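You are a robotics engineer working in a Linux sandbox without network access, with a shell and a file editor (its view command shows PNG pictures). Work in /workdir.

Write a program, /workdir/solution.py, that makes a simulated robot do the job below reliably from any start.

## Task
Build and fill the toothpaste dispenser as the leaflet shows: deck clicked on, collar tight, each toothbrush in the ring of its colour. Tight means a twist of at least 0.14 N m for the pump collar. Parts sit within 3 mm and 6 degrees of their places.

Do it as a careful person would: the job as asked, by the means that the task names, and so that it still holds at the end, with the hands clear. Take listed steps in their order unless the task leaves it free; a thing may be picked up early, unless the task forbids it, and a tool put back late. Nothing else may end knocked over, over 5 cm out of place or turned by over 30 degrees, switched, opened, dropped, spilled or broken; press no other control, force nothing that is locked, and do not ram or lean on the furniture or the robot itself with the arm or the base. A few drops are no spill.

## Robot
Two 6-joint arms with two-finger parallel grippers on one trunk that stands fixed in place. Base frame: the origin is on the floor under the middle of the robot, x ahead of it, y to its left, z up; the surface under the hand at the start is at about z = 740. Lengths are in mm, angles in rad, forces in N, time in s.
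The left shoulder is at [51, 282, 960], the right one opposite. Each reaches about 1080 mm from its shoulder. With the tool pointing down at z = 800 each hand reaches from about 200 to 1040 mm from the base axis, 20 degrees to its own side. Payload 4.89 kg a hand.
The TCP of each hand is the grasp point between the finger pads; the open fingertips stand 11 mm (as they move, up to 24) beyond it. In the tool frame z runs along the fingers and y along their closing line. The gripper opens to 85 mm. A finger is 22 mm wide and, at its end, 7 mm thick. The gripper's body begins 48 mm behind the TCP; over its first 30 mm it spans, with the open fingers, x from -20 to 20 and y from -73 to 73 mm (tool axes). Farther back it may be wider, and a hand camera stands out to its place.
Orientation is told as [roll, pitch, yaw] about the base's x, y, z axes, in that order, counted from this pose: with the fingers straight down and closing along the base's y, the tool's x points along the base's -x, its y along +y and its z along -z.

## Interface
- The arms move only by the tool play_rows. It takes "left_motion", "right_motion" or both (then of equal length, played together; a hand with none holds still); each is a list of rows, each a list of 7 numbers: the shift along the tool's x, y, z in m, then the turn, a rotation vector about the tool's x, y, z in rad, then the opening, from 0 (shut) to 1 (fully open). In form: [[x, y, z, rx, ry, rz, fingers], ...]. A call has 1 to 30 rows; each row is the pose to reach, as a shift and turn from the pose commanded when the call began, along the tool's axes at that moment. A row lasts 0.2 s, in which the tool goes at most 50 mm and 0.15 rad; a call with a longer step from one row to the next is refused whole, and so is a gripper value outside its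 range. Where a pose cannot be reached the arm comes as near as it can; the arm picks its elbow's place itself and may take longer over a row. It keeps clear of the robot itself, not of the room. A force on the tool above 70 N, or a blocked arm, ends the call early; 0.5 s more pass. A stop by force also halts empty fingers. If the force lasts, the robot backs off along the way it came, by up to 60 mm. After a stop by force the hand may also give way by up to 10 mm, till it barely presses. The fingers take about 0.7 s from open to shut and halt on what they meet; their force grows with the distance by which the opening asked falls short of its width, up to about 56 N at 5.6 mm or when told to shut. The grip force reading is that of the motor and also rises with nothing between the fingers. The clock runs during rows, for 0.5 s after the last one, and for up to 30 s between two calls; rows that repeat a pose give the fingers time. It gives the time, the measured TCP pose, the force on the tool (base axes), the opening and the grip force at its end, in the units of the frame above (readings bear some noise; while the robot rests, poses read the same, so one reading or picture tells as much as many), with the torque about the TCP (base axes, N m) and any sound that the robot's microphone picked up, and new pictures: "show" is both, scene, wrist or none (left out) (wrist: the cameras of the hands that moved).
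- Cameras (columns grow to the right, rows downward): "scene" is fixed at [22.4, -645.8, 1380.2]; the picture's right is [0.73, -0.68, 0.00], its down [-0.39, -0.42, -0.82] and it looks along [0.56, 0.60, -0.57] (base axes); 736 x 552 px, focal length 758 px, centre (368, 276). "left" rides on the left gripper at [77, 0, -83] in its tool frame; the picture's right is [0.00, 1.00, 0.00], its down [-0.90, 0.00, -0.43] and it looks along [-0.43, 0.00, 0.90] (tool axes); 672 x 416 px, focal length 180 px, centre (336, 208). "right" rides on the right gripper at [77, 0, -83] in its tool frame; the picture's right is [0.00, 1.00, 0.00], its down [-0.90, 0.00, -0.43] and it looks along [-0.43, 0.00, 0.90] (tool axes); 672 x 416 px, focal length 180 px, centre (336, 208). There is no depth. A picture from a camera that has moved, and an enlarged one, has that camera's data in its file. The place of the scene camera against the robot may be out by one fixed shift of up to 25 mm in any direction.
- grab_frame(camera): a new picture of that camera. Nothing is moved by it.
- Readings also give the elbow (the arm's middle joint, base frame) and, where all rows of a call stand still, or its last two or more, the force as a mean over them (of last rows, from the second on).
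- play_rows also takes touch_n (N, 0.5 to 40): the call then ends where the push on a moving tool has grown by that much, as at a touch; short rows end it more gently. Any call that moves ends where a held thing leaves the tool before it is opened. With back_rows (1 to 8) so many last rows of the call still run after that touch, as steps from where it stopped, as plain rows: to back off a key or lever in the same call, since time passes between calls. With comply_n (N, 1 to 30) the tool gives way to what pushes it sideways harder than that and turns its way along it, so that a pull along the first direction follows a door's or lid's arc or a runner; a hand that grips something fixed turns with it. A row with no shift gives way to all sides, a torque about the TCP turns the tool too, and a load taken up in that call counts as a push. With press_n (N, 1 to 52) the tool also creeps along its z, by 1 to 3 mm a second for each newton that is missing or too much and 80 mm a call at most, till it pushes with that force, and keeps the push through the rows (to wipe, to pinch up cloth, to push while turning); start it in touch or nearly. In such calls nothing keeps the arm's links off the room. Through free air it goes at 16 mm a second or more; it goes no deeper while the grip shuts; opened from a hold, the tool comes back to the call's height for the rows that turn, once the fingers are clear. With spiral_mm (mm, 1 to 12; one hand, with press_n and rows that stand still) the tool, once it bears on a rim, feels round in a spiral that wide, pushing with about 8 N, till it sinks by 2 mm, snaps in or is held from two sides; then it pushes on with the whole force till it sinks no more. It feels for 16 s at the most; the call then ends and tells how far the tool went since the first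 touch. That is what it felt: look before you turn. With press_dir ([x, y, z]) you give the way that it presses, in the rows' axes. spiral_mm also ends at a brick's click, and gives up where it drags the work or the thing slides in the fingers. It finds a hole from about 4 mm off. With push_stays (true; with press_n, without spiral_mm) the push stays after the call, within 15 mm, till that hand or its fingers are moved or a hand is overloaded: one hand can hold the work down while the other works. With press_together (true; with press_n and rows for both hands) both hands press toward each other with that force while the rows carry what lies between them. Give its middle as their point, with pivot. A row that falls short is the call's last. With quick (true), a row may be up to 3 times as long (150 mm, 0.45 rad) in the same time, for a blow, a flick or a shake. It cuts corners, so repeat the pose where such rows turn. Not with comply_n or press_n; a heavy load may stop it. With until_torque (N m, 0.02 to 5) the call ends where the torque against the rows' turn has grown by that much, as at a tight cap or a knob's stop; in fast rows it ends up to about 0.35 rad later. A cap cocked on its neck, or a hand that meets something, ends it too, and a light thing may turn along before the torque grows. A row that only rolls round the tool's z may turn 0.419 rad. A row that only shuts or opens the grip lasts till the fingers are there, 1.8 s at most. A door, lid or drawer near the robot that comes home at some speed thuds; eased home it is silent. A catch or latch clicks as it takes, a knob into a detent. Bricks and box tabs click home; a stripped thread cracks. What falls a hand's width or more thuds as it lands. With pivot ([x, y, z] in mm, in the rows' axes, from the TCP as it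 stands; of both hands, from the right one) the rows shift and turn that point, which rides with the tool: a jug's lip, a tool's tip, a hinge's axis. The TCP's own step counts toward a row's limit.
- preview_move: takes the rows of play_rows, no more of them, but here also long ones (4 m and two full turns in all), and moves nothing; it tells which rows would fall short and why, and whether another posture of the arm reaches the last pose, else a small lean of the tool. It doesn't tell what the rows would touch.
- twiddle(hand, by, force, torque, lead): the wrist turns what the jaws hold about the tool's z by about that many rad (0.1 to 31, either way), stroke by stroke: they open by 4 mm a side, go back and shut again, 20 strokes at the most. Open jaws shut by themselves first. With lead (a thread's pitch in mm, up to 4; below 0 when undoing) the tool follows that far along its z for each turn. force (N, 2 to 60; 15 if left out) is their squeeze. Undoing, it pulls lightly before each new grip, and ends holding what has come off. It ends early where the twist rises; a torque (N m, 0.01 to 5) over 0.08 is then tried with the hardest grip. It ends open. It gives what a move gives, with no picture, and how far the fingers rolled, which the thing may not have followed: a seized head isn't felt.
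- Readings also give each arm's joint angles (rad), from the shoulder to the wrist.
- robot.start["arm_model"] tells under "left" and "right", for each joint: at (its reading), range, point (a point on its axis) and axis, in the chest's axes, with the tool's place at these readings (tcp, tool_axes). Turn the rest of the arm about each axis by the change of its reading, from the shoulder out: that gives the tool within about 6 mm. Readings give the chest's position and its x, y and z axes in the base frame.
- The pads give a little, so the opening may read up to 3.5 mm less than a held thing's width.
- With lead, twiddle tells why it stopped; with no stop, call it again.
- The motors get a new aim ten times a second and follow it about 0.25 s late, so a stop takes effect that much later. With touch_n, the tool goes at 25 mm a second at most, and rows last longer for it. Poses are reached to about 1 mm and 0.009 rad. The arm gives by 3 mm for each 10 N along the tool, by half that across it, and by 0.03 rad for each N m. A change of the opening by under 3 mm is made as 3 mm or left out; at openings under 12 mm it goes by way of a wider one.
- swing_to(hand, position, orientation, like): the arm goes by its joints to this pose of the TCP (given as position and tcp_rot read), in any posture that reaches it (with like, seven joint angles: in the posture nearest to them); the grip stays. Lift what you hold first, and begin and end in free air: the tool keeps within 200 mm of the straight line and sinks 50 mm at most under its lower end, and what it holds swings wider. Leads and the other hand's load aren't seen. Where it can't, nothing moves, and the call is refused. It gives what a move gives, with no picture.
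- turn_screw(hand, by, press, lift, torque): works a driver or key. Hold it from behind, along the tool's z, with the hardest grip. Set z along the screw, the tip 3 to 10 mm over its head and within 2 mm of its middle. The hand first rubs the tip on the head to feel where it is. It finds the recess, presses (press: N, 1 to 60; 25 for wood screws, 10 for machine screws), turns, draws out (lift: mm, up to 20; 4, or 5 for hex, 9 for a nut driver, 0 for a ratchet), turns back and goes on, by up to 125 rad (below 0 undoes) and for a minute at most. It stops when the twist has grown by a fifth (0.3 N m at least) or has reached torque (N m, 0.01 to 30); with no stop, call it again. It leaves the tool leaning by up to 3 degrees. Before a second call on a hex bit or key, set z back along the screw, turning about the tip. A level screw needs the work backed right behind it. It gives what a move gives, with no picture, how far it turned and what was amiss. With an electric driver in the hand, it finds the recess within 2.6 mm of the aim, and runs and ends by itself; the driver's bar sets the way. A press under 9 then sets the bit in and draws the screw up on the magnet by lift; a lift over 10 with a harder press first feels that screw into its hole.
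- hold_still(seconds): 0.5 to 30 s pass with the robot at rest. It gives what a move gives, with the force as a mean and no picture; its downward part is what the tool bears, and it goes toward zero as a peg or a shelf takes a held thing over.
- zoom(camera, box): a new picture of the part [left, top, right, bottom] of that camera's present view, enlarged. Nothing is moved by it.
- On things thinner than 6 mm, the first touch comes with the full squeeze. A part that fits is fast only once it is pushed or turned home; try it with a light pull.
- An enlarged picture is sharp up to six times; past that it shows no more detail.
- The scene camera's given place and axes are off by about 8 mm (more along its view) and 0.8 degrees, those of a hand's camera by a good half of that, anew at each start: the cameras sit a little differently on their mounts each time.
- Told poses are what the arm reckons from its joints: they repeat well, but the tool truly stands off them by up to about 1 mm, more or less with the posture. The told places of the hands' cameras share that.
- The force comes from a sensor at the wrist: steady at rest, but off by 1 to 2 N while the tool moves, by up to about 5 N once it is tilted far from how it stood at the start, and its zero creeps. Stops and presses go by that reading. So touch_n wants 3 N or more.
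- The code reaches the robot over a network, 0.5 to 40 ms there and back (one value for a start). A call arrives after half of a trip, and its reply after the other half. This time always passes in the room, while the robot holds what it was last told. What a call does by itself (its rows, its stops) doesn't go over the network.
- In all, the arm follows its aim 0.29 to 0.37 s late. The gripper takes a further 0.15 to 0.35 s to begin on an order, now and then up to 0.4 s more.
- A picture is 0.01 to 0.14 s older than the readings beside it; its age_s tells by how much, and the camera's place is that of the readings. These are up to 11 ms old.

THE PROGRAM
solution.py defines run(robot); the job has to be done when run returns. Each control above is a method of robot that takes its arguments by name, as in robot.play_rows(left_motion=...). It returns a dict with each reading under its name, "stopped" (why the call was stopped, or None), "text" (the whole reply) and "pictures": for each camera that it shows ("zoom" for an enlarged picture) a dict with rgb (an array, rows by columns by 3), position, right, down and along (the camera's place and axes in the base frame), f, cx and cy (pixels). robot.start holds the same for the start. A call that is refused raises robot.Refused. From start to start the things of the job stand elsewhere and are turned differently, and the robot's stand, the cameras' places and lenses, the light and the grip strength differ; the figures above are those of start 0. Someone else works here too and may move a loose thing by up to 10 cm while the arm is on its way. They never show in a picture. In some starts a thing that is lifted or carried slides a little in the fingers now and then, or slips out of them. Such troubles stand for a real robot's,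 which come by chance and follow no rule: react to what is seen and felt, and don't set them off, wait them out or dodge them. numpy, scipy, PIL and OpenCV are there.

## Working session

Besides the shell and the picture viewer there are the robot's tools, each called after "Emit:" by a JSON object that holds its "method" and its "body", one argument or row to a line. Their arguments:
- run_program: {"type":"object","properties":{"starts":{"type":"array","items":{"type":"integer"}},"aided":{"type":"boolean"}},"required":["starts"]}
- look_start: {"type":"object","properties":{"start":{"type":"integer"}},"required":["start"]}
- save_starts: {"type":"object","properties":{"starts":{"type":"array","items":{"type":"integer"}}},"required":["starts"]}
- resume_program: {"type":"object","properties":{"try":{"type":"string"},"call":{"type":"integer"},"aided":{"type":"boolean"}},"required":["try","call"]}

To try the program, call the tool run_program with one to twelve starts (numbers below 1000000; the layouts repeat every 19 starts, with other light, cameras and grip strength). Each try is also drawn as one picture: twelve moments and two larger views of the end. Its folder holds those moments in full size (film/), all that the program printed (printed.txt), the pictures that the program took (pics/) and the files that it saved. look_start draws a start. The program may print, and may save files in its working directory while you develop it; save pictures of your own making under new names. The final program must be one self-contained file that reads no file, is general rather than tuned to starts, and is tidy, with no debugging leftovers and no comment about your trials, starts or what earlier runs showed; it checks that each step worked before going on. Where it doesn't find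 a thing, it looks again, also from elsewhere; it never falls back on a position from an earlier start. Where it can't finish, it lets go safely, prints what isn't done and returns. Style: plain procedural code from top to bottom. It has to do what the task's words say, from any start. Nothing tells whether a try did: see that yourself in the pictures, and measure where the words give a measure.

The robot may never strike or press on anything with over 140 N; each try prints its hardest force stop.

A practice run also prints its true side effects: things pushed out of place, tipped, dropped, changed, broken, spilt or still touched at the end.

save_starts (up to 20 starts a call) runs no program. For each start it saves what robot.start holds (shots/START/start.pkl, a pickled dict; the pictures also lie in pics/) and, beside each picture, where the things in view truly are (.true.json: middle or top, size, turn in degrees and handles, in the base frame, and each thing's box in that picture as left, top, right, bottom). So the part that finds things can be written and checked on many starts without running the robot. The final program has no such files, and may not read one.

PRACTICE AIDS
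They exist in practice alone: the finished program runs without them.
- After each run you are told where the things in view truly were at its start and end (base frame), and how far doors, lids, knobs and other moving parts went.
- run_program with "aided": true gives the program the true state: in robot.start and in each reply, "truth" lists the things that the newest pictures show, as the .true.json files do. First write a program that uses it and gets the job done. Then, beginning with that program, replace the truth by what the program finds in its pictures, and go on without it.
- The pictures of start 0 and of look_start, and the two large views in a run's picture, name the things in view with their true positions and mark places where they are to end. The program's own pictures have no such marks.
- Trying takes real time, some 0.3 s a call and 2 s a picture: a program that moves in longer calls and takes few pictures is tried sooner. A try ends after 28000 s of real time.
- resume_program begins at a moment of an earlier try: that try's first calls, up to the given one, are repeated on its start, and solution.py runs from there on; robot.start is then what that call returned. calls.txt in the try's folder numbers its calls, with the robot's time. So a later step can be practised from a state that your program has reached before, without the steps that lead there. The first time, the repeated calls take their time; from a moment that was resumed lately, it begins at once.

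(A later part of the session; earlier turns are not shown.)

```bash
cd /workdir && cat src/00_head.py src/10_shapes.py src/20_parts.py
```

```text
"""Builds and fills the toothpaste dispenser with two arms and their wrist cameras.

Lengths are in mm. A pose is a 4 x 4 matrix in the base frame. A part's own frame has its
origin in the middle of its foot, z up and y toward the back, as it sits in the dispenser.
"""
import functools
import itertools

import cv2
import numpy as np
from scipy.optimize import least_squares
from scipy.spatial.transform import Rotation

TABLE = 740.0
HANDS = ("left", "right")
SIDE = {"left": 1, "right": -1}
OTHER = {"left": "right", "right": "left"}
UP = np.array([0.0, 0.0, 1.0])


# ---------------------------------------------------------------- poses

def shift(x=0.0, y=0.0, z=0.0):
    pose = np.eye(4)
    pose[:3, 3] = x, y, z
    return pose


def turn(axis, degrees):
    i, j = {"x": (1, 2), "y": (2, 0), "z": (0, 1)}[axis]
    c, s = np.cos(np.radians(degrees)), np.sin(np.radians(degrees))
    pose = np.eye(4)
    pose[i, i], pose[i, j], pose[j, i], pose[j, j] = c, -s, s, c
    return pose


def inverse(pose):
    back = np.eye(4)
    back[:3, :3] = pose[:3, :3].T
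    back[:3, 3] = -pose[:3, 3] @ pose[:3, :3]
    return back


def apply(pose, points):
    return np.asarray(points, float) @ pose[:3, :3].T + pose[:3, 3]


def nudged(pose, step, pivot):
    """The pose shifted by step[:3] and turned by the rotation vector step[3:] about pivot."""
    motion = np.eye(4)
    motion[:3, :3] = Rotation.from_rotvec(step[3:6]).as_matrix()
    motion[:3, 3] = pivot + step[:3] - motion[:3, :3] @ pivot
    return motion @ pose


def rotation_vector(pose):
    return Rotation.from_matrix(pose[:3, :3]).as_rotvec()


def heading(pose):
    return np.degrees(np.arctan2(pose[1, 0], pose[0, 0]))


def angle_between(a, b):
    return np.degrees(np.arctan2(np.linalg.norm(np.cross(a, b)), np.dot(a, b)))


def unit(vectors):
    return vectors / np.maximum(np.linalg.norm(vectors, axis=-1, keepdims=True), 1e-12)


DOWN = turn("y", 180)


# ---------------------------------------------------------------- shapes

def capped(rings):
    """Closes a stack of outlines at both ends."""
    rings = np.array(rings, float)
    ends = [np.broadcast_to(ring.mean(0), ring.shape) for ring in (rings[0], rings[-1])]
    return np.array([ends[0], *rings, ends[1]])


def box(x0, x1, y0, y1, z0, z1):
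    return capped([[(x1, y1, z), (x0, y1, z), (x0, y0, z), (x1, y0, z)] for z in (z0, z1)])


def prism(half_x, half_y, radius, profile, x=0.0, y=0.0):
    """A rectangle with round corners, swept along a profile of (inset, height) pairs."""
    angles = np.radians(np.arange(4)[:, None] * 90 + np.linspace(0, 90, 4)).ravel()
    sign_x, sign_y = np.repeat([1, -1, -1, 1], 4), np.repeat([1, 1, -1, -1], 4)
    rings = []
    for inset, z in profile:
        r = max(radius - inset, 0.05)
        rings.append(np.c_[x + sign_x * (half_x - inset - r) + r * np.cos(angles),
                           y + sign_y * (half_y - inset - r) + r * np.sin(angles),
                           np.full(len(angles), z)])
    return capped(rings)


def lathe(profile, x=0.0, y=0.0, corners=32):
    """A round body from (radius, height) pairs, or an oval one from (x, y radius, height)."""
    angles = np.arange(corners) * 2 * np.pi / corners
    return capped([np.c_[x + level[0] * np.cos(angles), y + level[-2] * np.sin(angles),
                         np.full(corners, level[-1])] for level in profile])


def filleted(z0, z1, radius):
    """The profile of a slab with rounded edges."""
    arc = [(radius * (1 - np.sin(a)), radius * (1 - np.cos(a))) for a in np.radians([0, 30, 60, 90])]
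    return [(inset, z0 + rise) for inset, rise in arc] + [(inset, z1 - rise) for inset, rise in arc[::-1]]


def mesh(solids):
    """Edges and triangles of a list of (colour, solid) pairs."""
    edges, faces, normals, colours = [], [], [], []
    for colour, rings in solids:
        ahead = np.roll(rings, -1, axis=1)
        normal = unit(np.cross(ahead[1:] - rings[:-1], rings[1:] - ahead[:-1]))
        for edge in ((rings[1:-1], ahead[1:-1], normal[:-1], normal[1:]),
                     (rings[1:-2], rings[2:-1], np.roll(normal, 1, axis=1)[1:-1], normal[1:-1])):
            edges.append(np.stack(edge, axis=2).reshape(-1, 4, 3))
        for face in ((rings[:-1], ahead[:-1], ahead[1:]), (rings[:-1], ahead[1:], rings[1:])):
            faces.append(np.stack(face, axis=2).reshape(-1, 3, 3))
            normals.append(normal.reshape(-1, 3))
            colours += [colour] * len(normals[-1])
    edges, faces = np.concatenate(edges), np.concatenate(faces)
    areas = np.linalg.norm(np.cross(faces[:, 1] - faces[:, 0], faces[:, 2] - faces[:, 0]), axis=1) / 2
    bend = (np.cross(edges[:, 2], edges[:, 3]) * unit(edges[:, 1] - edges[:, 0])).sum(1)
    level = np.abs(edges[:, 1, 2] - edges[:, 0, 2]) < 1e-9
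    real = areas > 1e-6
    low, high = faces.min((0, 1)), faces.max((0, 1))
    return {"edges": edges, "sharp": np.where(level, -bend, bend) > 0.85,
            "faces": faces[real], "normals": np.concatenate(normals)[real], "areas": areas[real],
            "colours": np.array(colours)[real], "middle": (low + high) / 2,
            "corners": np.array(list(itertools.product(*zip(low, high))))}


def part(*solids):
    """A mesh, with its outermost corners and with dots spread over its surface."""
    model = mesh(solids)
    random = np.random.default_rng(0)
    chosen = random.choice(len(model["areas"]), 900, p=model["areas"] / model["areas"].sum())
    weights = random.dirichlet((1, 1, 1), len(chosen))
    vertices = model["faces"].reshape(-1, 3)
    return {**model, "dots": (model["faces"][chosen] * weights[:, :, None]).sum(1), "dot_colours": model["colours"][chosen],
            "extremes": np.unique(vertices[(vertices @ random.normal(size=(3, 80))).argmax(0)], axis=0)}

# ---------------------------------------------------------------- the things on the table

BRUSHES = ("red brush", "yellow brush", "green brush", "blue brush")
BEAKERS = ("first beaker", "second beaker")
ROUND = ("collar", *BEAKERS)
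RING_X = {name: -96.0 + 34 * k for k, name in enumerate(BRUSHES)}
RING_Y = 40.0
DECK_TOP = 12.0


def rim(z0, z1, thickness):
    return [(0, z0), (0, z1), (thickness, z1), (thickness, z0)]


def case_model():
    walls = [box(-118, 118, -63, 63, 0, 4), box(-118, 118, 59, 63, 0, 62),
             box(-118, -114, -62.9, 62.9, 0, 61.9), box(114, 118, -62.9, 62.9, 0, 61.9),
             box(-118, -97.2, -63, -59, 0, 62), box(-97.2, -54.8, -63, -59, 0, 12),
             box(-54.8, 31.2, -63, -59, 0, 62), box(31.2, 88.8, -63, -59, 35, 62), box(88.8, 118, -63, -59, 0, 62)]
    sockets = [prism(19.5, 19.5, 2, rim(1, 22, 3), -76, -22), prism(67.5, 17.5, 2, rim(1, 12, 3), -45, 40)]
    runners = [box(28.4, 31.2, -60, 4.2, 1, 16), box(88.8, 91.6, -60, 4.2, 1, 16), box(31.2, 88.8, 1.4, 4.2, 1, 16)]
    slot = [box(-105.7, -102.7, -60, -51, 1, 54), box(-49.3, -46.3, -60, -51, 1, 54),
            box(-105.7, -97, -53.1, -50.1, 1, 54), box(-55, -46.3, -53.1, -50.1, 1, 54)]
    return part(*[("plain", solid) for solid in walls + sockets + runners + slot])


def deck_model():
    rings = [(name.split()[0], lathe([(11.5, 12), (11.5, 12.4), (6.2, 12.4), (6.2, 12)], x, RING_Y, 24))
             for name, x in RING_X.items()]
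    plate = [prism(118, 63, 4, [(0, 6), (0, 12)]), box(-113, 113, -58, 58, 0, 6),
             prism(45, 3, 1.5, filleted(8, 32, 1.5), -3, 13), prism(34.5, 28.5, 2, rim(11, 18, 2.8), 2, -28),
             *[lathe([(25.7, 11), (25.7, 19), (23.2, 19), (23.2, 11)], 84, y) for y in (-31, 31)]]
    return part(*[("plain", solid) for solid in plate], *rings, ("any", lathe([(12.5, 11), (12.5, 12.01)], -76, -22)))


def brush_model(colour):
    handle = [(5.5, 0), (5.5, 75), (6.3, 88), (6.5, 99), (5.7, 116), (3.1, 135)]
    return part((colour, lathe(handle, corners=20)), ("plain", lathe([(3, 130), (3, 158)], corners=20)),
                ("plain", prism(6, 2.5, 2.4, filleted(156, 186, 2.4))), ("any", box(-4.8, 4.8, -11.5, 0, 159, 183)))


MODELS = {
    "case": case_model(),
    "deck": deck_model(),
    "pump": part(("teal", prism(16, 16, 4, filleted(0, 58, 4))),
                 ("plain", lathe([(12, 57), (12, 81), (11, 82), (7.8, 82), (6.4, 80.6), (6.4, 60)]))),
    "brush rest": part(("azure", prism(64, 14, 3, [(0, 0), (0, 15)])), ("azure", prism(3, 11, 1.5, filleted(5, 54, 1.5))),
                       *[("any", lathe([(6.5, 14), (6.5, 15.01)], x, 0, 24)) for x in (-51, -17, 17, 51)]),
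    "paddle": part(("plain", prism(26, 2.2, 0.8, [(0.8, 0), (0, 0.8), (0, 56.2), (0.8, 57)]))),
    "drawer": part(("plain", prism(28, 32, 3.5, [(0, 0), (0, 30), (2.8, 30), (2.8, 3)])),
                   ("plain", prism(7, 10.3, 3, filleted(5, 25, 3), 0, -39.7))),
    "collar": part(("plain", lathe([(12.4, 0), (19, 0), (19, 17), (12.6, 17), (12.4, 0)])[1:-1])),
    "soap holder": part(("plain", prism(31, 25, 5.5, [(0, 0), (0, 16), (2.9, 16), (2.9, 3)]))),
    "soap": part(("yellow", prism(26, 19, 8, filleted(0, 24, 8)))),
    "tube": part(("plain", lathe([(5, 0), (6, 1), (6, 24)])),
                 ("plain", lathe([(6, 23), (16.3, 29.6), (18, 15.5, 55)])[:-1]),
                 ("label", lathe([(18, 15.5, 55), (20.4, 13.3, 88), (23.3, 6.5, 126)])),
                 ("plain", lathe([(23.3, 6.5, 126), (25.1, 0.8, 149), (25.1, 0.8, 155)])[1:])),
    "paddle block": part(("wood", prism(40, 70, 4, [(0, 0), (0, 30)]))),
    "brush block": part(("wood", prism(90, 25, 4, [(0, 0), (0, 40)]))),
    "leaflet": part(("paper", capped([box(-210, 210, 0.466 * z, 0.466 * z + 2, z, z)[1] for z in range(0, 267, 19)])),
                    ("any", box(-210, 210, 3, 190, 0, 2))),
    **{name: part(("pale", lathe([(21.7, 0), (27, 78), (25, 78), (19.8, 3)]))) for name in BEAKERS},
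    **{name: brush_model(name.split()[0]) for name in BRUSHES},
}


# the blocks in which some parts stand at first, and their possible poses there
HOMES = {"paddle": ("paddle block", [turn("z", yaw) @ shift(0, -45, 4) for yaw in (0, 180)]),
         **{name: ("brush block", [turn("z", yaw) @ shift(45 * k - 67.5, 0, 4) for k in range(4) for yaw in (0, 180)])
            for name in BRUSHES}}



def lying(name, rotation, height=0.0):
    """A part turned over and resting at a height above the table."""
    return shift(z=TABLE + height - apply(rotation, MODELS[name]["faces"])[..., 2].min()) @ rotation


# how things lie on the table at first, and how else they may lie after a fall
ATTITUDES = {**{name: [] if name in HOMES else [shift(z=TABLE)] for name in MODELS},
             "tube": [shift(z=TABLE + 13) @ turn("x", 96.3) @ shift(z=-77.5)]}
FALLEN = {"pump": [lying("pump", turn("x", 90))],
          "collar": [lying("collar", turn("x", 90))],
          "brush rest": [lying("brush rest", turn("x", 90))],
          "paddle": [lying("paddle", turn("x", 90), height) for height in (0, 30)],
          **{name: [lying(name, turn("x", 86.1))] for name in BEAKERS},
          **{name: [lying(name, turn("x", 89.5) @ turn("z", roll)) for roll in (90, 180, 270)] for name in BRUSHES}}
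SEARCH_ORDER = ("case", "leaflet", "paddle block", "brush block", "paddle", *BRUSHES, *BEAKERS,
                "tube", "pump", "brush rest", "soap", "drawer", "soap holder", "collar")
```

```bash
cd /workdir && cat src/30_edges.py src/40_camera.py src/45_detect.py
```

```text
# ---------------------------------------------------------------- fitting outlines to pictures

# how far a thing may be from where it is believed to be: shifts along x, y, z and turns about them
STANDING = (5, 5, 0.7, 0.004, 0.004, 0.1)
LOOSE = (5, 5, 5, 0.08, 0.08, 0.1)
SEATED = (0.8, 0.8, 0.2, 0.005, 0.005, 0.02)
GRIPPED = (0.5, 0.8, 0.3, 0.01, 0.01, 0.02)
SLID = (3, 0.6, 3, 0.02, 0.1, 0.04)
SEEN = 0.17


def project(view, points):
    seen = (points - view["eye"]) @ view["axes"]
    return view["f"] * seen[..., :2] / np.maximum(seen[..., 2:], 1.0) + view["centre"]


def onto_plane(view, pixels, z):
    rays = np.c_[(pixels - view["centre"]) / view["f"], np.ones(len(pixels))] @ view["axes"].T
    return view["eye"] + rays * ((z - view["eye"][2]) / rays[:, 2:])


def in_picture(view, pixels, border=0):
    height, width = view["rgb"].shape[:2]
    return ((pixels >= border) & (pixels <= (width - 1 - border, height - 1 - border))).all(-1)


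def sample(image, pixels):
    """Image values at a two-dimensional array of pixel positions."""
    return cv2.remap(image, pixels.astype(np.float32), None, cv2.INTER_LINEAR,
                     borderMode=cv2.BORDER_REPLICATE)


def hidden(eye, points, bodies):
    """Which points are covered, seen from the eye, by one of the (model, pose) bodies."""
    covered = np.zeros(len(points), bool)
    for model, pose in bodies:
        origin = apply(inverse(pose), eye)
        rays = (points - eye) @ pose[:3, :3]
        slabs = (model["corners"][[0, -1], None] - origin) / np.where(np.abs(rays) < 1e-9, 1e-9, rays)
        near = np.flatnonzero((slabs.min(0).max(1) <= np.minimum(slabs.max(0).min(1), 1)) & ~covered)
        if not len(near):
            continue
        a, b, c = (model["faces"] - origin).transpose(1, 0, 2)
        facing = (a * model["normals"]).sum(1) < 0
        a, b, c, normals, rays = a[facing], b[facing], c[facing], model["normals"][facing], rays[near]
        through = (rays @ np.cross(a, b).T <= 0) & (rays @ np.cross(b, c).T <= 0) & (rays @ np.cross(c, a).T <= 0)
        covered[near] = (through & (rays @ normals.T < (a * normals).sum(1) - 0.05)).any(1)
    return covered


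def contour(model, pose, view, bodies, spacing=5.0):
    """Evenly spaced visible spots on a model's outline: edge numbers and shares along them."""
    edges = model["edges"]
    toward = apply(inverse(pose), view["eye"]) - edges[:, 0]
    front = (edges[:, 2:] * toward[:, None]).sum(2) > 0
    drawn = np.flatnonzero((front[:, 0] != front[:, 1]) | (model["sharp"] & front.all(1)))
    ends = project(view, apply(pose, edges[drawn, :2]))
    lengths = np.clip(np.linalg.norm(ends[:, 1] - ends[:, 0], axis=1), 1e-6, 1500)
    total = np.cumsum(lengths)
    spots = np.arange(spacing / 2, total[-1], max(spacing, total[-1] / 1200))
    which = np.searchsorted(total, spots)
    numbers, shares = drawn[which], 1 - (total[which] - spots) / lengths[which]
    points = apply(pose, edge_points(model, numbers, shares) + 0.2 * edges[numbers, 2:].sum(1))
    keep = in_picture(view, project(view, points), 4)
    keep[keep] = ~hidden(view["eye"], points[keep], [(model, pose), *bodies, *view["bodies"]])
    return numbers[keep], shares[keep]


def edge_points(model, numbers, shares):
    edges = model["edges"][numbers]
    return edges[:, 0] + shares[:, None] * (edges[:, 1] - edges[:, 0])


def edge_profiles(model, pose, view, numbers, shares, reach):
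    """Strength of the picture's edges across the outline, to reach pixels on either side."""
    points = apply(pose, edge_points(model, numbers, shares))
    along = unit(model["edges"][numbers, 1] - model["edges"][numbers, 0]) @ pose[:3, :3].T
    pixels = project(view, points)
    tangent = unit(project(view, points + 0.1 * along) - pixels)
    across = tangent[:, ::-1] * (1, -1)
    grid = pixels[:, None] + np.arange(-reach - 1, reach + 2)[:, None] * across[:, None]
    colours = sum(sample(view["rgb"], grid + side * tangent[:, None]) for side in (-1.5, 0, 1.5)) / 3
    strength = np.linalg.norm(colours[:, 2:] - colours[:, :-2], axis=2)
    return points, pixels, across, strength


def nearest_edges(strength, spread):
    """For each profile the offset of the likeliest edge, and how clear that edge is (0 to 1)."""
    before, middle, after = strength[:, :-2], strength[:, 1:-1], strength[:, 2:]
    offsets = np.arange(middle.shape[1]) - middle.shape[1] // 2
    peaks = np.where((middle >= before) & (middle > after), np.maximum(middle - 4, 0), 0)
    best = np.arange(len(peaks)), (peaks ** 0.7 * np.exp(-0.5 * (offsets / spread) ** 2)).argmax(1)
    fraction = 0.5 * (after[best] - before[best]) / np.maximum(2 * middle[best] - before[best] - after[best], 1e-6)
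    return offsets[best[1]] + np.clip(fraction, -0.5, 0.5), peaks[best] / (peaks[best] + 15)


def pixel_rates(view, points, across):
    """How many pixels each point moves across its edge for each mm along x, y and z."""
    seen = (points - view["eye"]) @ view["axes"]
    depthwise = -(seen[:, :2] * across).sum(1) / seen[:, 2]
    return view["f"] / seen[:, 2:] * np.c_[across, depthwise] @ view["axes"].T


def edge_matches(model, pose, view, bodies, spread):
    """Outline points, the ways across their edges, the picture's edges along those ways, and weights."""
    numbers, shares = contour(model, pose, view, bodies)
    if len(numbers) < 8:
        return np.zeros((0, 3)), np.zeros((0, 3)), np.zeros(0), np.zeros(0)
    scale = view["f"] / max((apply(pose, model["middle"]) - view["eye"]) @ view["axes"][:, 2], 60)
    spread = np.clip(spread * scale, 1.2, 40)
    points, _, across, strength = edge_profiles(model, pose, view, numbers, shares, int(2.5 * spread) + 2)
    offsets, clarity = nearest_edges(strength, spread)
    rates = pixel_rates(view, points, across)
    weights = clarity / (1 + (offsets / (0.7 * spread)) ** 2) ** 2
    return points, unit(rates), offsets / np.linalg.norm(rates, axis=1), weights


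def refine(model, pose, views, bodies, slack, frame, change, spreads):
    """Draws a model onto the nearest edges. Gives the share of its outline found, its change and its pose."""
    local, origin, stiffness = inverse(frame) @ pose, np.zeros(3), np.diag(0.25 / np.square(slack))
    for spread in spreads:
        pose = frame @ nudged(local, change, origin)
        matches = [edge_matches(model, pose, view, bodies, spread) for view in views]
        points, ways, gaps, weights = map(np.concatenate, zip(*matches))
        if len(points) < 15:
            return 0.0, change, pose
        ways = ways @ frame[:3, :3]
        rates = np.c_[ways, np.cross(apply(inverse(frame), points) - change[:3], ways)]
        change = change + np.linalg.solve(rates.T * weights @ rates + stiffness,
                                          rates.T @ (weights * gaps) - stiffness @ change)
    rarity = (ways @ np.linalg.inv(ways.T @ ways / len(ways) + 0.08 * np.eye(3)) * ways).sum(1)
    return weights @ rarity / rarity.mean() / (len(weights) + 10), change, frame @ nudged(local, change, origin)


def fit(model, pose, views, bodies, slack, frame=None, tries=16):
    """The pose near the given one in which a model best fits the views, and the share of its outline found.

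    slack tells how far it may plausibly have shifted along and turned about the axes of frame.
    """
    frame = shift(*apply(pose, model["middle"])) if frame is None else frame
    spreads = [spread for spread in (2.5, 1.5, 0.8, 0.4, 0.25) if spread <= max(slack)]
    random = np.random.default_rng(0)
    best = refine(model, pose, views, bodies, slack, frame, np.zeros(6), spreads[-3:])
    for k in range(tries):
        draw = random.normal(size=6) * slack
        start = draw * 2 * k / tries if k < tries / 2 else best[1] + 0.3 * draw
        trial = refine(model, pose, views, bodies, slack, frame, start, spreads)
        if trial[0] > best[0] + 0.01:
            best = trial
    found, _, pose = refine(model, pose, views, bodies, slack, frame, best[1], (0.4, 0.25, 0.25))
    return pose, found


# ---------------------------------------------------------------- the wrist cameras

RING_HUES = ((0, 16), (46, 14), (128, 28), (224, 22))


def camera_pose(picture):
    pose = shift(*picture["position"])
    pose[:3, :3] = Rotation.from_matrix(np.c_[picture["right"], picture["down"], picture["along"]]).as_matrix()
    return pose


def mounted(view, mount):
    """The view with its told place corrected by the camera's error on its mount."""
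    camera = view["told"] @ mount
    return {**view, "eye": camera[:3, 3], "axes": camera[:3, :3]}


def view_of(picture, mount, bodies):
    return mounted({"rgb": cv2.GaussianBlur(picture["rgb"].astype(np.float32), (0, 0), 0.7),
                    "told": camera_pose(picture), "f": picture["f"], "bodies": bodies,
                    "centre": np.array([picture["cx"], picture["cy"]]) - 0.5}, mount)


def ring_centres(view):
    """The middles of the four coloured rings of the deck as it lies on the table, or None."""
    hue, saturation, _ = cv2.split(cv2.cvtColor(view["rgb"] / 255, cv2.COLOR_RGB2HSV))
    discs = []
    for wanted, band in RING_HUES:
        mask = (np.abs((hue - wanted + 180) % 360 - 180) < band) & (saturation > 0.38)
        discs.append([])
        for outline in cv2.findContours(mask.astype(np.uint8), cv2.RETR_LIST, cv2.CHAIN_APPROX_NONE)[0]:
            if len(outline) > 20:
                flat = onto_plane(view, outline[:, 0], TABLE + DECK_TOP)[:, :2].astype(np.float32)
                centre, radius = cv2.minEnclosingCircle(flat)
                if 9 < radius < 14 and cv2.contourArea(flat) > 2.4 * radius ** 2:
                    discs[-1].append((*centre, TABLE + DECK_TOP))
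    for row in itertools.product(*discs):
        steps = np.diff(row, axis=0)
        if np.abs(steps - steps.mean(0)).max() < 2.5 and abs(np.linalg.norm(steps.mean(0)) - 34) < 5:
            return np.array(row)
    return None


def deck_pose(rings):
    along = rings[-1] - rings[0]
    return (shift(*rings.mean(0)) @ turn("z", np.degrees(np.arctan2(along[1], along[0])))
            @ shift(-np.mean(list(RING_X.values())), -RING_Y, -DECK_TOP))


def solve_mount(views):
    """How a camera sits on its mount, from several views of the deck. Gives that and the deck's pose, or None."""
    found = [(view, rings) for view in views if (rings := ring_centres(view)) is not None]
    if len(found) < 3:
        return None
    origin, rough = np.zeros(3), deck_pose(found[-1][1])
    spots = [(x, RING_Y, DECK_TOP) for x in RING_X.values()]

    def unpack(values):
        return nudged(np.eye(4), values, origin), rough @ shift(*values[6:8]) @ turn("z", values[8])

    def misses(values):
        mount, deck = unpack(values)
        seen = [onto_plane(mounted(view, mount), project(view, rings), TABLE + DECK_TOP) for view, rings in found]
        return np.r_[(seen - apply(deck, spots)).ravel(), values[:3] / 40, values[3:6] * 30]

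    mount, deck = unpack(least_squares(misses, np.zeros(9), x_scale="jac").x)
    stiffness = np.diag(0.25 / np.square([9, 9, 9, 0.1, 0.1, 0.1, 9, 9, 1, 0.003, 0.003, 0.1]))
    for spread in (1.2, 0.8, 0.6, 0.4, 0.4):
        rates, gaps, weights = [], [], []
        for view in views:
            view = mounted(view, mount)
            points, ways, gap, weight = edge_matches(MODELS["deck"], deck, view, [], spread)
            rates.append(np.c_[-ways @ view["axes"], -np.cross(points - view["eye"], ways) @ view["axes"],
                               ways, np.cross(points - deck[:3, 3], ways)])
            gaps.append(gap)
            weights.append(weight)
        agreement = min(weight.sum() / max(len(weight), 1) for weight in weights)
        rates, gaps, weights = map(np.concatenate, (rates, gaps, weights))
        step = np.linalg.solve(rates.T * weights @ rates + stiffness, rates.T @ (weights * gaps))
        mount, deck = mount @ nudged(np.eye(4), step, origin), nudged(deck, step[6:], deck[:3, 3])
    return (mount, deck) if agreement > 0.2 else None


# ---------------------------------------------------------------- finding things by colour and shape

# log(red / green) and log(blue / green), with the deck's grey as neutral
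TINTS = {"plain": [(0, 0), (0.06, -0.07)], "pale": [(-0.14, -0.01), (-0.06, -0.06)],
         "room": [(0.09, -0.19), (0.14, -0.3)],
         "table": [(0.15, -0.13), (0.21, -0.23)], "wood": [(0.26, -0.36), (0.3, -0.44)],
         "yellow": [(0.27, -0.62), (0.3, -1.2)], "red": [(0.5, -0.22), (1, -0.1)],
         "green": [(-0.03, -0.5), (-0.5, -0.7)], "blue": [(0.06, 0.24), (-0.25, 0.55)],
         "teal": [(-0.28, -0.14), (-0.7, -0.15)], "azure": [(-0.28, 0.17), (-0.55, 0.29)]}
COLOURS = [*TINTS, "covered"]
COVERED = len(TINTS)
MIXTURES = {"plain": {"plain": 1, "room": 0.6, "pale": 0.4},
            "pale": {"pale": 1, "plain": 0.4, "teal": 0.4}, "label": {"teal": 1, "pale": 0.7, "plain": 0.4},
            "paper": {**dict.fromkeys(TINTS, 0.5), "plain": 1, "table": 0.1}}
COMPASS = lathe([(1, 0)], corners=12)[1, :, :2].astype(np.float32)


@functools.cache
def likeness(colour):
    return np.array([MIXTURES.get(colour, {colour: 1}).get(seen, 0) for seen in COLOURS], np.float32)


def colour_labels(view, grey):
    levels = np.log(view["rgb"] / grey.astype(np.float32) + 6)
    red, blue = levels[..., 0] - levels[..., 1], levels[..., 2] - levels[..., 1]
    distances = [np.minimum(*[(red - u) ** 2 + (blue - v) ** 2 for u, v in pair]) for pair in TINTS.values()]
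    labels = np.argmin(distances, axis=0).astype(np.uint8)
    for model, pose in view["bodies"]:
        labels[silhouette(view, model, pose)] = COVERED
    return labels


def silhouette(view, model, pose):
    mask = np.zeros(view["rgb"].shape[:2], np.uint8)
    for face in np.clip(project(view, apply(pose, model["faces"])), -9999, 9999).round().astype(np.int32):
        cv2.fillConvexPoly(mask, face, 1)
    return cv2.dilate(mask, np.ones((5, 5))) > 0


def labels_at(labels, pixels):
    """The labels at pixel positions; outside the picture all counts as covered."""
    height, width = labels.shape
    columns, rows = (np.clip(pixels[..., k] + 1.5, 0, limit + 1).astype(np.int32) for k, limit in enumerate((width, height)))
    return np.pad(labels, 1, constant_values=COVERED)[rows, columns]


def table_limits(views):
    """The nearest and the farthest corner of the table top, as far as the views show it."""
    xs, ys = np.arange(150, 1400, 5.0), np.arange(-1100, 1100, 5.0)
    grid = np.stack(np.meshgrid(xs, ys, [TABLE]), axis=-1)[:, :, 0]
    labels = np.array([labels_at(view["labels"], project(view, grid)) for view in views])
    bare = (labels == COLOURS.index("table")).sum(0) > 0.4 * (labels != COVERED).sum(0)
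    return np.transpose([values[bare.sum(k) > 0.3 * bare.sum(k).max()][[0, -1]] for k, values in enumerate((xs, ys))])


def inside(limits, points):
    """How far points lie within the edges of the table."""
    return np.minimum(points[..., :2] - limits[0], limits[1] - points[..., :2]).min(-1)


def unexplained(view, known, table):
    """The view's labels without what the known things and the room around the table account for."""
    labels = view["labels"].copy()
    for model, pose in known:
        own = np.max([likeness(colour) for colour in set(model["colours"])], axis=0) > 0
        labels[silhouette(view, model, pose) & own[labels]] = COVERED
    rows, columns = np.nonzero(labels <= COLOURS.index("room"))
    beyond = inside(table, onto_plane(view, np.c_[columns, rows], TABLE)) < 3
    labels[rows[beyond], columns[beyond]] = COVERED
    return labels


def colour_scores(model, poses, views, labels):
    """For each pose, how well the views show the model's colours there and other colours around it."""
    chosen = np.flatnonzero(model["dot_colours"] != "any")[:90]
    wanted = np.array([likeness(colour) for colour in model["dot_colours"][chosen]])
    foreign = np.r_[1 - wanted.max(0)[:-1], 0.7]
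    dots = np.r_[model["dots"][chosen], model["extremes"]] @ poses[:, :3, :3].transpose(0, 2, 1) + poses[:, None, :3, 3]
    hits, around, seen = np.zeros((3, len(poses)))
    for view, label in zip(views, labels):
        pixels = project(view, dots).astype(np.float32)
        shown, pixels = labels_at(label, pixels[:, :len(chosen)]), pixels[:, len(chosen):]
        weight = (shown != COVERED).mean(1)
        scale = view["f"] / np.maximum((dots[:, 0] - view["eye"]) @ view["axes"][:, 2], 50)
        halo = np.take_along_axis(pixels, (pixels @ COMPASS.T).argmax(1)[:, :, None], axis=1) + 7 * scale[:, None, None] * COMPASS
        halo = np.concatenate([halo, (halo + np.roll(halo, 1, axis=1)) / 2], axis=1)
        hits += wanted[np.arange(len(chosen)), shown].mean(1)
        around += weight * foreign[labels_at(label, halo)].mean(1)
        seen += weight
    return hits / (seen + 0.25) * (0.3 + 0.7 * around / (seen + 1e-6))


def turned(poses, middle, angles, steps):
    """Poses turned about the vertical through a middle point and moved over the table."""
    motions = np.tile(np.eye(4), (len(poses), 1, 1))
    motions[:, :3, :3] = Rotation.from_rotvec(np.outer(angles, UP)).as_matrix()
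    pivots = poses[:, :3, :3] @ middle + poses[:, :3, 3]
    motions[:, :3, 3] = pivots + steps * (1, 1, 0) - (motions[:, :3, :3] @ pivots[:, :, None])[:, :, 0]
    return motions @ poses


def coloured_spots(colour, height, views, labels, random):
    """Places at a height where the views show a colour, with small patches not crowded out by large ones."""
    spots = [np.zeros((0, 3))]
    for view, label in zip(views, labels):
        _, patches, stats, _ = cv2.connectedComponentsWithStats(cv2.erode((label == colour).astype(np.uint8), None))
        pixels = np.argwhere(patches > 0)
        share = stats[patches[patches > 0], 4] ** -0.5
        spots.append(onto_plane(view, pixels[random.random(len(pixels)) < share, ::-1], height))
    spots = np.concatenate(spots)
    shown = np.array([labels_at(label, project(view, spots)) for view, label in zip(views, labels)])
    return random.permutation(spots[(shown == COLOURS.index("table")).sum(0) <= 0.5 * (shown != COVERED).sum(0)])


def likely_poses(model, attitude, views, labels):
    """A few distinct poses, in one attitude and height, at which the colours suit a model."""
    random, middle, colours = np.random.default_rng(0), model["middle"], list(model["dot_colours"])
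    main = likeness(max(sorted(set(colours) - {"any"}), key=colours.count)).argmax()
    spots = coloured_spots(main, apply(attitude, middle)[2], views, labels, random)
    if not len(spots):
        return []
    poses = turned(np.tile(attitude, (2000, 1, 1)), middle, random.uniform(0, 2 * np.pi, 2000),
                   np.resize(spots, (2000, 3)) - apply(attitude, middle))
    size = np.ptp(model["corners"], axis=0).max()
    for reach in (1, 0.6, 0.3, 0.15, 0):
        scores, best = colour_scores(model, poses, views, labels), []
        while len(best) < 16 and scores.max() > 0.12:
            best.append((scores.max(), poses[scores.argmax()]))
            apart = np.linalg.norm((poses - best[-1][1])[:, :3] @ np.c_[model["corners"], np.ones(8)].T, axis=1).max(1)
            scores[apart < 0.2 * size + 8] = 0
        if not best or reach == 0:
            return [pose for score, pose in best[:6] if score > 0.75 * best[0][0]]
        noise = random.normal(size=(len(best) * 30, 3)) * reach
        noise[::30] = 0
        poses = turned(np.repeat([pose for _, pose in best], 30, axis=0), middle, 0.3 * noise[:, 2], (4 + size / 15) * noise)


def detect(model, guesses, attitudes, views, known, table):
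    """The best supported pose of a thing, near a guess or anywhere in one of the attitudes, and its support (0 to 1)."""
    labels = [unexplained(view, known, table) for view in views]

    def best_of(poses, tries):
        fits = [fit(model, pose, views, known, STANDING, tries=tries) for pose in poses]
        return max(((pose, found * colour_scores(model, pose[None], views, labels)[0]) for pose, found in fits),
                   key=lambda result: result[1])

    rough = [pose for attitude in attitudes for pose in likely_poses(model, attitude, views, labels)]
    if rough:
        pose, _ = best_of([best_of(rough, 2)[0]], 10)
        guesses = [*guesses, *turned(np.tile(pose, (8, 1, 1)), model["middle"] * UP, np.arange(8) * np.pi / 4, np.zeros(3))]
    return best_of([best_of(guesses, 2)[0]], 6) if guesses else (None, 0.0)
```

```bash
cd /workdir && cat src/50_arm.py src/60_plan.py
```

```text
# ---------------------------------------------------------------- the arms and their grippers

UPPER_ARM, FOREARM, WRIST_ASIDE, WRIST_LINK, HAND_LENGTH = 425.0, 392.0, 134.0, 100.0, 242.0
OPEN = 85.0


def shoulder(hand):
    return np.array([60.0, 420.0 * SIDE[hand], 960.0])


def joints(hand, tool):
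    """The six joint angles for a tool pose, elbow up, or None if it is out of reach."""
    side, pointing = SIDE[hand], tool[:3, 2]
    wrist = tool[:3, 3] - HAND_LENGTH * pointing - shoulder(hand)
    if wrist[0] < 150 or np.hypot(*wrist[:2]) < 220 or pointing[2] > -0.45:
        return None
    bearing = np.arctan2(wrist[1], wrist[0]) + side * np.arcsin(WRIST_ASIDE / np.hypot(*wrist[:2]))
    outward, aside = turn("z", np.degrees(bearing))[:3, :2].T
    link = unit(np.cross(pointing, aside))
    end = wrist - WRIST_LINK * link
    out, up = end @ outward, end[2]
    stretch = (out ** 2 + up ** 2 - UPPER_ARM ** 2 - FOREARM ** 2) / (2 * UPPER_ARM * FOREARM)
    roll = side * np.arctan2(np.cross(link, tool[:3, 0]) @ pointing, -link @ tool[:3, 0])
    if stretch > 0.97 or abs(roll) > 3.02:
        return None
    elbow = np.arccos(stretch)
    lift = np.arctan2(out, up) - np.arctan2(FOREARM * np.sin(elbow), UPPER_ARM + FOREARM * stretch)
    return np.array([bearing, lift, elbow, np.arctan2(link @ outward, link[2]), np.arccos(-side * pointing @ aside), roll])


def posture(hand, angles):
    """The tool pose for the joint angles, and the arm's line from the elbow to the wrist."""
    side = SIDE[hand]
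    bearing, lift, elbow, pitch, swing, roll = angles
    outward, aside = turn("z", np.degrees(bearing))[:3, :2].T
    upper, fore, link = (outward * np.sin(a) + UP * np.cos(a) for a in (lift, lift + elbow, pitch))
    pointing = -side * np.cos(swing) * aside + np.sin(swing) * np.cross(aside, link)
    across = np.cross(pointing, link) * np.sin(side * roll) - link * np.cos(roll)
    chain = shoulder(hand) + np.cumsum([UPPER_ARM * upper, FOREARM * fore, -side * WRIST_ASIDE * aside,
                                        WRIST_LINK * link], axis=0)
    tool = shift(*(chain[-1] + HAND_LENGTH * pointing))
    tool[:3, :3] = np.c_[across, np.cross(pointing, across), pointing]
    return tool, chain


def fingertip(opening):
    """How far the fingertips stand beyond the TCP."""
    return np.sqrt(57.15 ** 2 - (opening / 2 - 5.5) ** 2) - 32.5


def gripper_boxes(opening):
    half, tip = opening / 2, fingertip(opening)
    finger = [(11, half, half + 7, tip - 38, tip), (11, half + 7, half + 14, tip - 38, tip - 6),
              (17, half, half + 32, tip - 60, tip - 33), (20, 8, 55 + 18 * opening / OPEN, -90, tip - 60)]
    body = [(-20, 20, -42, 42, -98, -48), (-40, 40, -40, 40, -200, -96), (-54, -30, -17, 17, -122, -78),
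            (40, 66, -14, 14, -142, -110), (64, 100, -16, 16, -120, -80)]
    return [(-x, x, *sorted((side * y0, side * y1)), z0, z1) for x, y0, y1, z0, z1 in finger for side in (-1, 1)] + body


@functools.cache
def gripper_model(opening):
    """What a wrist camera sees of its own gripper, a little enlarged."""
    return mesh([("black", box(*np.add(limits, [-1.5, 1.5, -0.7, 0.7, 0, 1.5]))) for limits in gripper_boxes(opening)[:9]])


@functools.cache
def gripper_dots(opening):
    dots = []
    for limits in np.reshape(gripper_boxes(opening), (-1, 3, 2)):
        spacing = 4 if limits[2, 1] > -30 else 9
        lines = [np.linspace(low, high, int((high - low) / spacing) + 2) for low, high in limits]
        grid = np.stack(np.meshgrid(*lines), axis=-1).reshape(-1, 3)
        dots.append(grid[np.isclose(grid[:, :, None], limits).any((1, 2))])
    return np.concatenate(dots)


def arm_dots(hand, angles):
    """Dots on the underside of the forearm and the wrist."""
    chain = posture(hand, angles)[1]
    middles = np.concatenate([np.linspace(a, b, 8) for a, b in itertools.pairwise(chain)])
    bowl = lathe([(0, -65), (32, -56), (56, -32), (65, 0)], corners=10).reshape(-1, 3)
    return (middles[:, None] + bowl).reshape(-1, 3)


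def tool_pose(job, hand):
    pose = shift(*job["reading"][hand + "_position"])
    pose[:3, :3] = Rotation.from_euler("xyz", job["reading"][hand + "_tcp_rot"]).as_matrix()
    return pose @ DOWN


def line(start, end, pace=40.0):
    """Poses along the straight way between two poses, at most pace apart."""
    step = np.r_[end[:3, 3] - start[:3, 3], rotation_vector(end @ inverse(start))]
    count = int(max(np.linalg.norm(step[:3]) / pace, np.linalg.norm(step[3:]) / 0.13)) + 1
    return [nudged(start, step * k / count, start[:3, 3]) for k in range(1, count + 1)]


def lag(job, hand):
    return np.linalg.norm((tool_pose(job, hand) - job["aim"][hand])[:3, 3])


def play(job, hand, poses, **options):
    """Sends a hand through the poses, one a row. Tells whether it came to the end."""
    for first in range(0, len(poses), 22):
        batch = poses[first:first + 22]
        steps = [inverse(job["aim"][hand]) @ pose for pose in batch]
        rows = [np.r_[step[:3, 3] / 1000, rotation_vector(step), job["opening"][hand] / OPEN].tolist() for step in steps]
        job["reading"], job["aim"][hand] = job["robot"].play_rows(**{hand + "_motion": rows}, **options), batch[-1]
        heard(job, hand)  # DEBUG
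        if job["reading"]["stopped"]:
            break
    if lag(job, hand) > 2 and not job["reading"]["stopped"] and "press_n" not in options:
        job["reading"] = job["robot"].hold_still(seconds=0.8)
    if job["reading"]["stopped"] or lag(job, hand) > 6:
        job["aim"][hand] = tool_pose(job, hand)
        return False
    return True


def move(job, hand, goal, pace=40.0, **options):
    return play(job, hand, line(job["aim"][hand], goal, pace) + [goal], **options)


def rise(job, hand, height, pace=20.0):
    return move(job, hand, shift(z=height) @ job["aim"][hand], pace)


def set_fingers(job, hand, opening):
    """Opens or shuts the fingers. Gives the opening that they then read."""
    job["opening"][hand] = float(np.clip(opening, 0, OPEN))
    play(job, hand, [job["aim"][hand]] * 3)
    return job["reading"][hand + "_gripper_width"]


def settle(job, hand, goal, spot):
    """Goes to a pose and trims it until a spot that rides with the tool is where it should be."""
    move(job, hand, goal, 10)
    for allowed in (0.25, 0.25, 0.3, 0.35, 0.4):
        tool = tool_pose(job, hand)
        miss = np.r_[apply(goal, spot) - apply(tool, spot), rotation_vector(goal @ inverse(tool))]
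        if np.abs(miss * (1, 1, 1, 40, 40, 80)).max() < allowed or np.linalg.norm(miss) > 4:
            return
        play(job, hand, [nudged(job["aim"][hand], 0.7 * miss, apply(tool, spot))] * 2)

# ---------------------------------------------------------------- room to move

MAP_CORNER = np.array([100.0, -1050.0])
MAP_SIZE = np.array([1250, 1950])
MARGINS = (1, 3, 7, 14)
HOVER = 55.0
CRUISE = 95.0
LOOKOUT = 1070.0
RELEASE = 7.0
PARKED = {hand: shift(300, 430 * SIDE[hand], 1130) @ DOWN for hand in HANDS}


def map_cells(points):
    return np.clip(np.rint(points[..., :2] - MAP_CORNER), 0, MAP_SIZE - 1).astype(np.int32)


def height_maps(job, without=None):
    """The height of what stands on the table, mm by mm, once for each margin around the things."""
    faces = np.concatenate([apply(pose, MODELS[name]["faces"]) for name, pose in job["poses"].items() if name != without]
                           or [np.zeros((0, 3, 3))])
    tops, cells = faces[:, :, 2].max(1), map_cells(faces)
    heights = np.full(MAP_SIZE[::-1], TABLE, np.float32)
    for k in np.argsort(tops):
        cv2.fillConvexPoly(heights, cells[k], max(float(tops[k]), TABLE))
    maps = []
    for margin in range(1, MARGINS[-1] + 1):
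        heights = cv2.dilate(heights, cv2.getStructuringElement((cv2.MORPH_RECT, cv2.MORPH_CROSS)[margin % 2], (3, 3)))
        if margin in MARGINS:
            maps.append(heights)
    return np.dstack(maps)


def headroom(maps, points):
    """How far the points stay above everything, for each margin."""
    cells = map_cells(points)
    return (points[:, 2:] - maps[cells[:, 1], cells[:, 0]]).min(0)


def stance_cost(maps, hand, tool, openings):
    """How awkward and how cramped a tool pose is; infinite if it cannot be taken."""
    angles = joints(hand, tool)
    if angles is None or abs(angles[5]) > 2.95:
        return np.inf
    dots = np.concatenate([arm_dots(hand, angles), *[apply(tool, gripper_dots(round(width))) for width in openings]])
    cramped = (np.inf, 4, 1.2, 0.3, 0)[(headroom(maps, dots) > 1).sum()]
    return cramped + (angle_between(tool[:3, 2], -UP) / 30) ** 2 + 6 * max(0.65 - angles[2], 0) + 0.1 * abs(angles[5])


def raised(hand, tool, height):
    """The tool pose lifted to at least a height, and drawn back if it is out of reach there."""
    lifted = shift(z=max(height - tool[2, 3], 0)) @ tool
    back = unit((shoulder(hand) - tool[:3, 3]) * (1, 1, 0))
    options = (shift(*(back * distance)) @ lifted for distance in range(0, 400, 10))
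    return next((pose for pose in options if joints(hand, pose) is not None), None)


def swing(hand, start, end):
    """Poses along the way on which all joints turn evenly."""
    first, last = joints(hand, start), joints(hand, end)
    rough = [posture(hand, angles)[0] for angles in np.linspace(first, last, 5)]
    count = 4 * max(len(line(a, b)) for a, b in itertools.pairwise(rough))
    shares = np.r_[0.4, np.arange(1, count), count - 0.4, count] / count
    return [posture(hand, first + share * (last - first))[0] for share in shares]


def route(job, hand, goal):
    """Poses that lead up, across and down to the goal, clear of everything, or None."""
    name, grip = job["held"][hand] or (None, None)
    maps, start = height_maps(job, name), job["aim"][hand]
    dots = gripper_dots(round(job["opening"][hand]))
    if name:
        dots = np.r_[dots, apply(grip, MODELS[name]["dots"])]

    def room(tool):
        angles = joints(hand, tool)
        return np.full(len(MARGINS), -np.inf) if angles is None else headroom(maps, np.r_[apply(tool, dots), arm_dots(hand, angles)])

    hanging = max(-(dots @ tool[2, :3]).min() for tool in (start, goal))
    for height in np.arange(max(min(start[2, 3], goal[2, 3]), TABLE + CRUISE + hanging), 1250, 20):
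        a, b = raised(hand, start, height), raised(hand, goal, height)
        if a is None or b is None or joints(hand, goal) is None:
            return None
        up, across, down = line(start, a, 25), swing(hand, a, b), line(b, goal, 25)
        if (all(room(tool)[-1] > 15 for tool in [a] + across)
                and all(room(tool)[-1] > 10 for p, q in itertools.pairwise(across) for tool in line(p, q, 15)[:-1])
                and all(room(tool)[0] >= min(room(end)[0] - 1, 0) for end, leg in ((start, up), (goal, down)) for tool in leg)):
            return up + across + down
    return None


def travel(job, hand, goal):
    """Parks the other arm and brings this one to the goal. Tells whether it got there."""
    other = OTHER[hand]
    if goal is None:
        return False
    if goal is not PARKED[hand] and not np.allclose(job["aim"][other], PARKED[other]):
        if not travel(job, other, PARKED[other]):
            return False
    poses = route(job, hand, goal)
    return poses is not None and play(job, hand, poses + [goal] * 2)


# ---------------------------------------------------------------- where parts are held and where they go

def grasps(spot, width, depth, yaws, leans, squeeze=12.0, drop=0.0, cost=0.0, flips=(0, 180)):
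    """Ways to hold a part about a spot, with the fingertips depth beyond it.

    At yaw 0 the fingers close along the part's y. The part is let go drop short of its seat.
    """
    return [{"tool": shift(*spot) @ turn("z", yaw) @ turn("y", lean) @ DOWN @ turn("z", flip) @ shift(z=depth - fingertip(width)),
             "width": width, "squeeze": squeeze, "drop": drop, "cost": cost}
            for yaw in yaws for lean in leans for flip in flips]


LEANS = (0, -12, 12, -25, 25)
ALL_ROUND = range(0, 180, 30)
STEEP = (-55, -45, -35, 35, 45, 55)
ACROSS = (-90, 90)
GRASPS = {
    "pump": (grasps((0, 0, 50), 32, 10, (0, 90), LEANS, drop=12) + grasps((0, 0, 35), 32, 10, (90,), ACROSS)
             + grasps((0, 0, 74), 24, 7, ALL_ROUND, (*LEANS, -45, 45), drop=12, cost=4)),
    "brush rest": (grasps((0, 0, 43), 6, 11, (90,), LEANS) + grasps((0, 0, 45), 6, 4, (90,), STEEP, cost=1)
                   + grasps((0, 0, 43), 22, 11, (0,), (*LEANS, -38, 38), cost=2) + grasps((0, 0, 30), 6, 8, (90,), ACROSS)),
    "paddle": (grasps((0, 0, 52), 52, 7, (90,), LEANS, drop=17) + grasps((0, 0, 30), 52, 0.9, (90,), ACROSS)
               + grasps((0, 0, 36), 52, -9.8, (90,), (-45, 45), drop=25, cost=8)),
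    "drawer": (grasps((0, -48, 15), 14, 8, (90,), (0,), drop=8, flips=(180,))
               + grasps((0, -46, 15), 14, 7, (90,), (10, 20), drop=30, cost=2, flips=(180,))
               + grasps((0, -39.6, 20), 20.8, 8, (0,), (0,), drop=44, cost=3)),
    "deck": grasps((-3, 13, 26), 6, 6.5, (0,), (0,)),
    "collar": (grasps((0, 0, 9), 38, 6, ALL_ROUND, (0,), drop=5) + grasps((0, 0, 8.5), 38, 8, (90,), ACROSS)
               + grasps((0, 0, 12), 38, 3, ALL_ROUND, (*LEANS[1:], -45, 45), drop=5, cost=2)),
    "soap holder": grasps((0, 0, 12), 62, 6, (90,), (0,), drop=2) + grasps((0, 0, 12), 62, 5, (90,), LEANS[1:3], drop=3, cost=2),
    "soap": grasps((0, 0, 16), 38, 6, (0,), (0,), drop=4.5) + grasps((0, 0, 16), 52, 6, (90,), (0,), drop=4.5),
    "tube": grasps((0, 0, 50), 35, 7, (90,), (*STEEP, -96, 96)),
    **{name: grasps((0, 0, 72), 54, 10, ALL_ROUND, LEANS, squeeze=4) + grasps((0, 0, 66), 53.5, 8, (90,), (*STEEP, -86, 86), squeeze=4)
       for name in BEAKERS},
    **{name: (grasps((0, 0, 171), 12, 11, (90,), (*LEANS, -38, 38)) + grasps((0, -4.5, 171), 14, 11, (0,), LEANS, drop=6, cost=4)
              + grasps((0, 0, 168), 12, -6.5, (90,), (-45, 45), drop=8, cost=8)
              + grasps((0, -4.5, 168), 14, -6.5, (0,), (-45, 45), drop=8, cost=8)
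              + grasps((0, 0, 100), 13, 4, (0, 90), ACROSS)) for name in BRUSHES},
}

# where the fingertips push a part home
PUSHES = {
    "pump": grasps((0, 0, 82), 12, 0, ALL_ROUND, (0,)),
    "paddle": grasps((0, 0, 57), 0, 0, (90,), (0,)),
    "drawer": grasps((0, -61, 15), 0, 3, (90,), (0,)) + grasps((0, -57, 25), 0, 6, (0,), (0,)),
    "deck": grasps((-3, 13, 32), 0, 0, (90,), (0,)),
    "tube": grasps((0, 0, 155), 0, 0, ALL_ROUND[1:], (0,)),
}


def seat_on(parent, spot, depth, yaws, way=UP, snug=0):
    """A part's place on its parent. It is free of it depth along the way out, and a tight fit for the last snug mm."""
    return {"parent": parent, "poses": [shift(*spot) @ turn("z", yaw) for yaw in yaws], "depth": depth,
            "way": np.array(way), "snug": snug}


def resting_place(pose, depth):
    return {"parent": None, "poses": [pose], "depth": depth, "way": UP, "snug": 0}


ANY_TURN = range(0, 360, 15)
SEATS = {
    "pump": seat_on("case", (-76, -22, 4), 18, (0, 90, 180, 270), snug=14),
    "brush rest": seat_on("case", (-45, 40, 4), 8, (0, 180)),
    "paddle": seat_on("case", (-76, -56.05, 4), 58, (0,)),
    "drawer": seat_on("case", (60, -31, 4.4), 64, (0,), (0, -1, 0)),
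    "deck": seat_on("case", (0, 0, 56), 30, (0,), snug=3),
    "collar": seat_on("pump", (0, 0, 64), 18, ANY_TURN, snug=7),
    "soap holder": seat_on("deck", (2, -28, DECK_TOP), 6, (0, 180)),
    "soap": seat_on("soap holder", (0, 0, 3), 13, (0, 180)),
    **{name: seat_on("deck", (84, y, DECK_TOP), 7, ANY_TURN) for name, y in zip(BEAKERS, (31, -31))},
    "tube": seat_on("pump", (0, 0, 59), 23, (0, 180), snug=19),
    **{name: seat_on("deck", (x, RING_Y, -50), 62, (0,)) for name, x in RING_X.items()},
}


def seat_poses(job, seat):
    """The poses in which a part is in a seat, and the way out of it."""
    parent = job["poses"].get(seat["parent"], np.eye(4))
    if seat["parent"] == "pump":
        parent = shift(*apply(parent, (0, 0, 80))) @ turn("z", heading(job["poses"]["case"])) @ shift(z=-80)
    return [parent @ pose for pose in seat["poses"]], parent[:3, :3] @ seat["way"]


def nearest(poses, pose):
    return max(poses, key=lambda other: np.sum(other[:3, :3] * pose[:3, :3]))


def offset(name, a, b):
    """How far apart two poses of a part are, in mm and in degrees."""
    middle = MODELS[name]["middle"]
    turned = angle_between(a[:3, 2], b[:3, 2]) if name in ROUND else np.degrees(np.linalg.norm(rotation_vector(inverse(a) @ b)))
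    return np.linalg.norm(apply(a, middle) - apply(b, middle)), turned


def ways_to_take(maps, name, pose):
    """Each hand and grasp that can take a part from a pose, with its cost and the opening to come with."""
    found = []
    for hand, grasp in itertools.product(HANDS, GRASPS[name]):
        tool = pose @ grasp["tool"]
        if joints(hand, shift(z=HOVER) @ tool) is None:
            continue
        cost, opening = min((stance_cost(maps, hand, tool, (opening, grasp["width"])) + extra, opening)
                            for spare, extra in ((22, 0), (13, 0.5), (7, 1.5))
                            for opening in [min(grasp["width"] + spare, OPEN)])
        if cost < np.inf:
            crossing = max(-SIDE[hand] * tool[1, 3], 0) / 150
            found.append({"hand": hand, "grasp": grasp, "opening": opening, "cost": cost + grasp["cost"] + crossing})
    return sorted(found, key=lambda plan: plan["cost"])


def best_transfer(job, maps, takes, seat):
    """The cheapest of the ways to take a part that also brings it into a seat, or None."""
    (targets, way), best = seat_poses(job, seat), None
    for take, target in itertools.product(takes, targets):
        if best and take["cost"] >= best["cost"]:
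            break
        hand, grasp = take["hand"], take["grasp"]
        tool = target @ grasp["tool"]
        before = shift(*(way * (seat["depth"] + 4))) @ tool
        if joints(hand, shift(z=35) @ before) is None or stance_cost(maps, hand, before, (grasp["width"],)) == np.inf:
            continue
        cost = take["cost"] + stance_cost(maps, hand, shift(*(way * grasp["drop"])) @ tool, (grasp["width"], grasp["width"] + RELEASE))
        if cost < (best["cost"] if best else np.inf):
            best = {**take, "seat": seat, "target": target, "cost": cost}
    return best



def drawer_lane(job):
    """Dots on the table in front of the case where the drawer and the fingers pass."""
    grid = np.meshgrid(np.arange(22, 99, 4), np.arange(-170, -64, 4), [0])
    return apply(job["poses"]["case"], np.stack(grid, axis=-1).reshape(-1, 3))


def free_spots(job, maps, name, attitude):
    """Poses on the bare table for a part in a given attitude and turn, the nearest first."""
    model, lane = MODELS[name], map_cells(drawer_lane(job))
    taken = (maps[:, :, -1] > TABLE + 0.5).astype(np.uint8)
    cv2.fillConvexPoly(taken, cv2.convexHull(lane), 1)
    space = cv2.distanceTransform(1 - taken, cv2.DIST_L2, 3)
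    spots = np.stack(np.meshgrid(*[np.arange(*limits, 15) for limits in job["table"].T], [0]), axis=-1).reshape(-1, 3)
    middle = apply(attitude, model["middle"]) * (1, 1, 0)
    outlines = spots[:, None] + apply(attitude, np.r_[model["extremes"], model["dots"][:80]]) - middle
    cells = map_cells(outlines)
    room = space[cells[..., 1], cells[..., 0]].min(1)
    detour = sum(np.linalg.norm((spots - job["poses"][other][:3, 3])[:, :2], axis=1) for other in (name, "case"))
    cost = np.where((room > 6) & (inside(job["table"], outlines).min(1) > 15), detour - 4 * np.minimum(room, 35), np.inf)
    while cost.min() < np.inf:
        spot = spots[cost.argmin()]
        cost[np.linalg.norm(spots - spot, axis=1) < 100] = np.inf
        yield shift(*(spot - middle)) @ attitude


def best_stopover(job, maps, name, takes):
    """The cheapest way to put a part down on the table so that it can go to its seat from there, or None."""
    present, best = job["poses"][name], None
    attitudes = ATTITUDES[name] + [pose for pose in FALLEN.get(name, []) if pose[2, :3] @ present[2, :3] > 0.7]
    options = [free_spots(job, maps, name, turn("z", yaw) @ pose) for yaw in range(0, 360, 45) for pose in attitudes]
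    for rank, poses in enumerate(itertools.islice(itertools.zip_longest(*options), 8)):
        for pose in poses:
            first = pose is not None and best_transfer(job, maps, takes, resting_place(pose, 5))
            second = first and best_transfer(job, maps, ways_to_take(maps, name, pose), SEATS[name])
            if second and (not best or first["cost"] + second["cost"] < best["cost"]):
                best = {**first, "cost": first["cost"] + second["cost"]}
        if best and best["cost"] < 5 * (rank + 1):
            break
    return best
```

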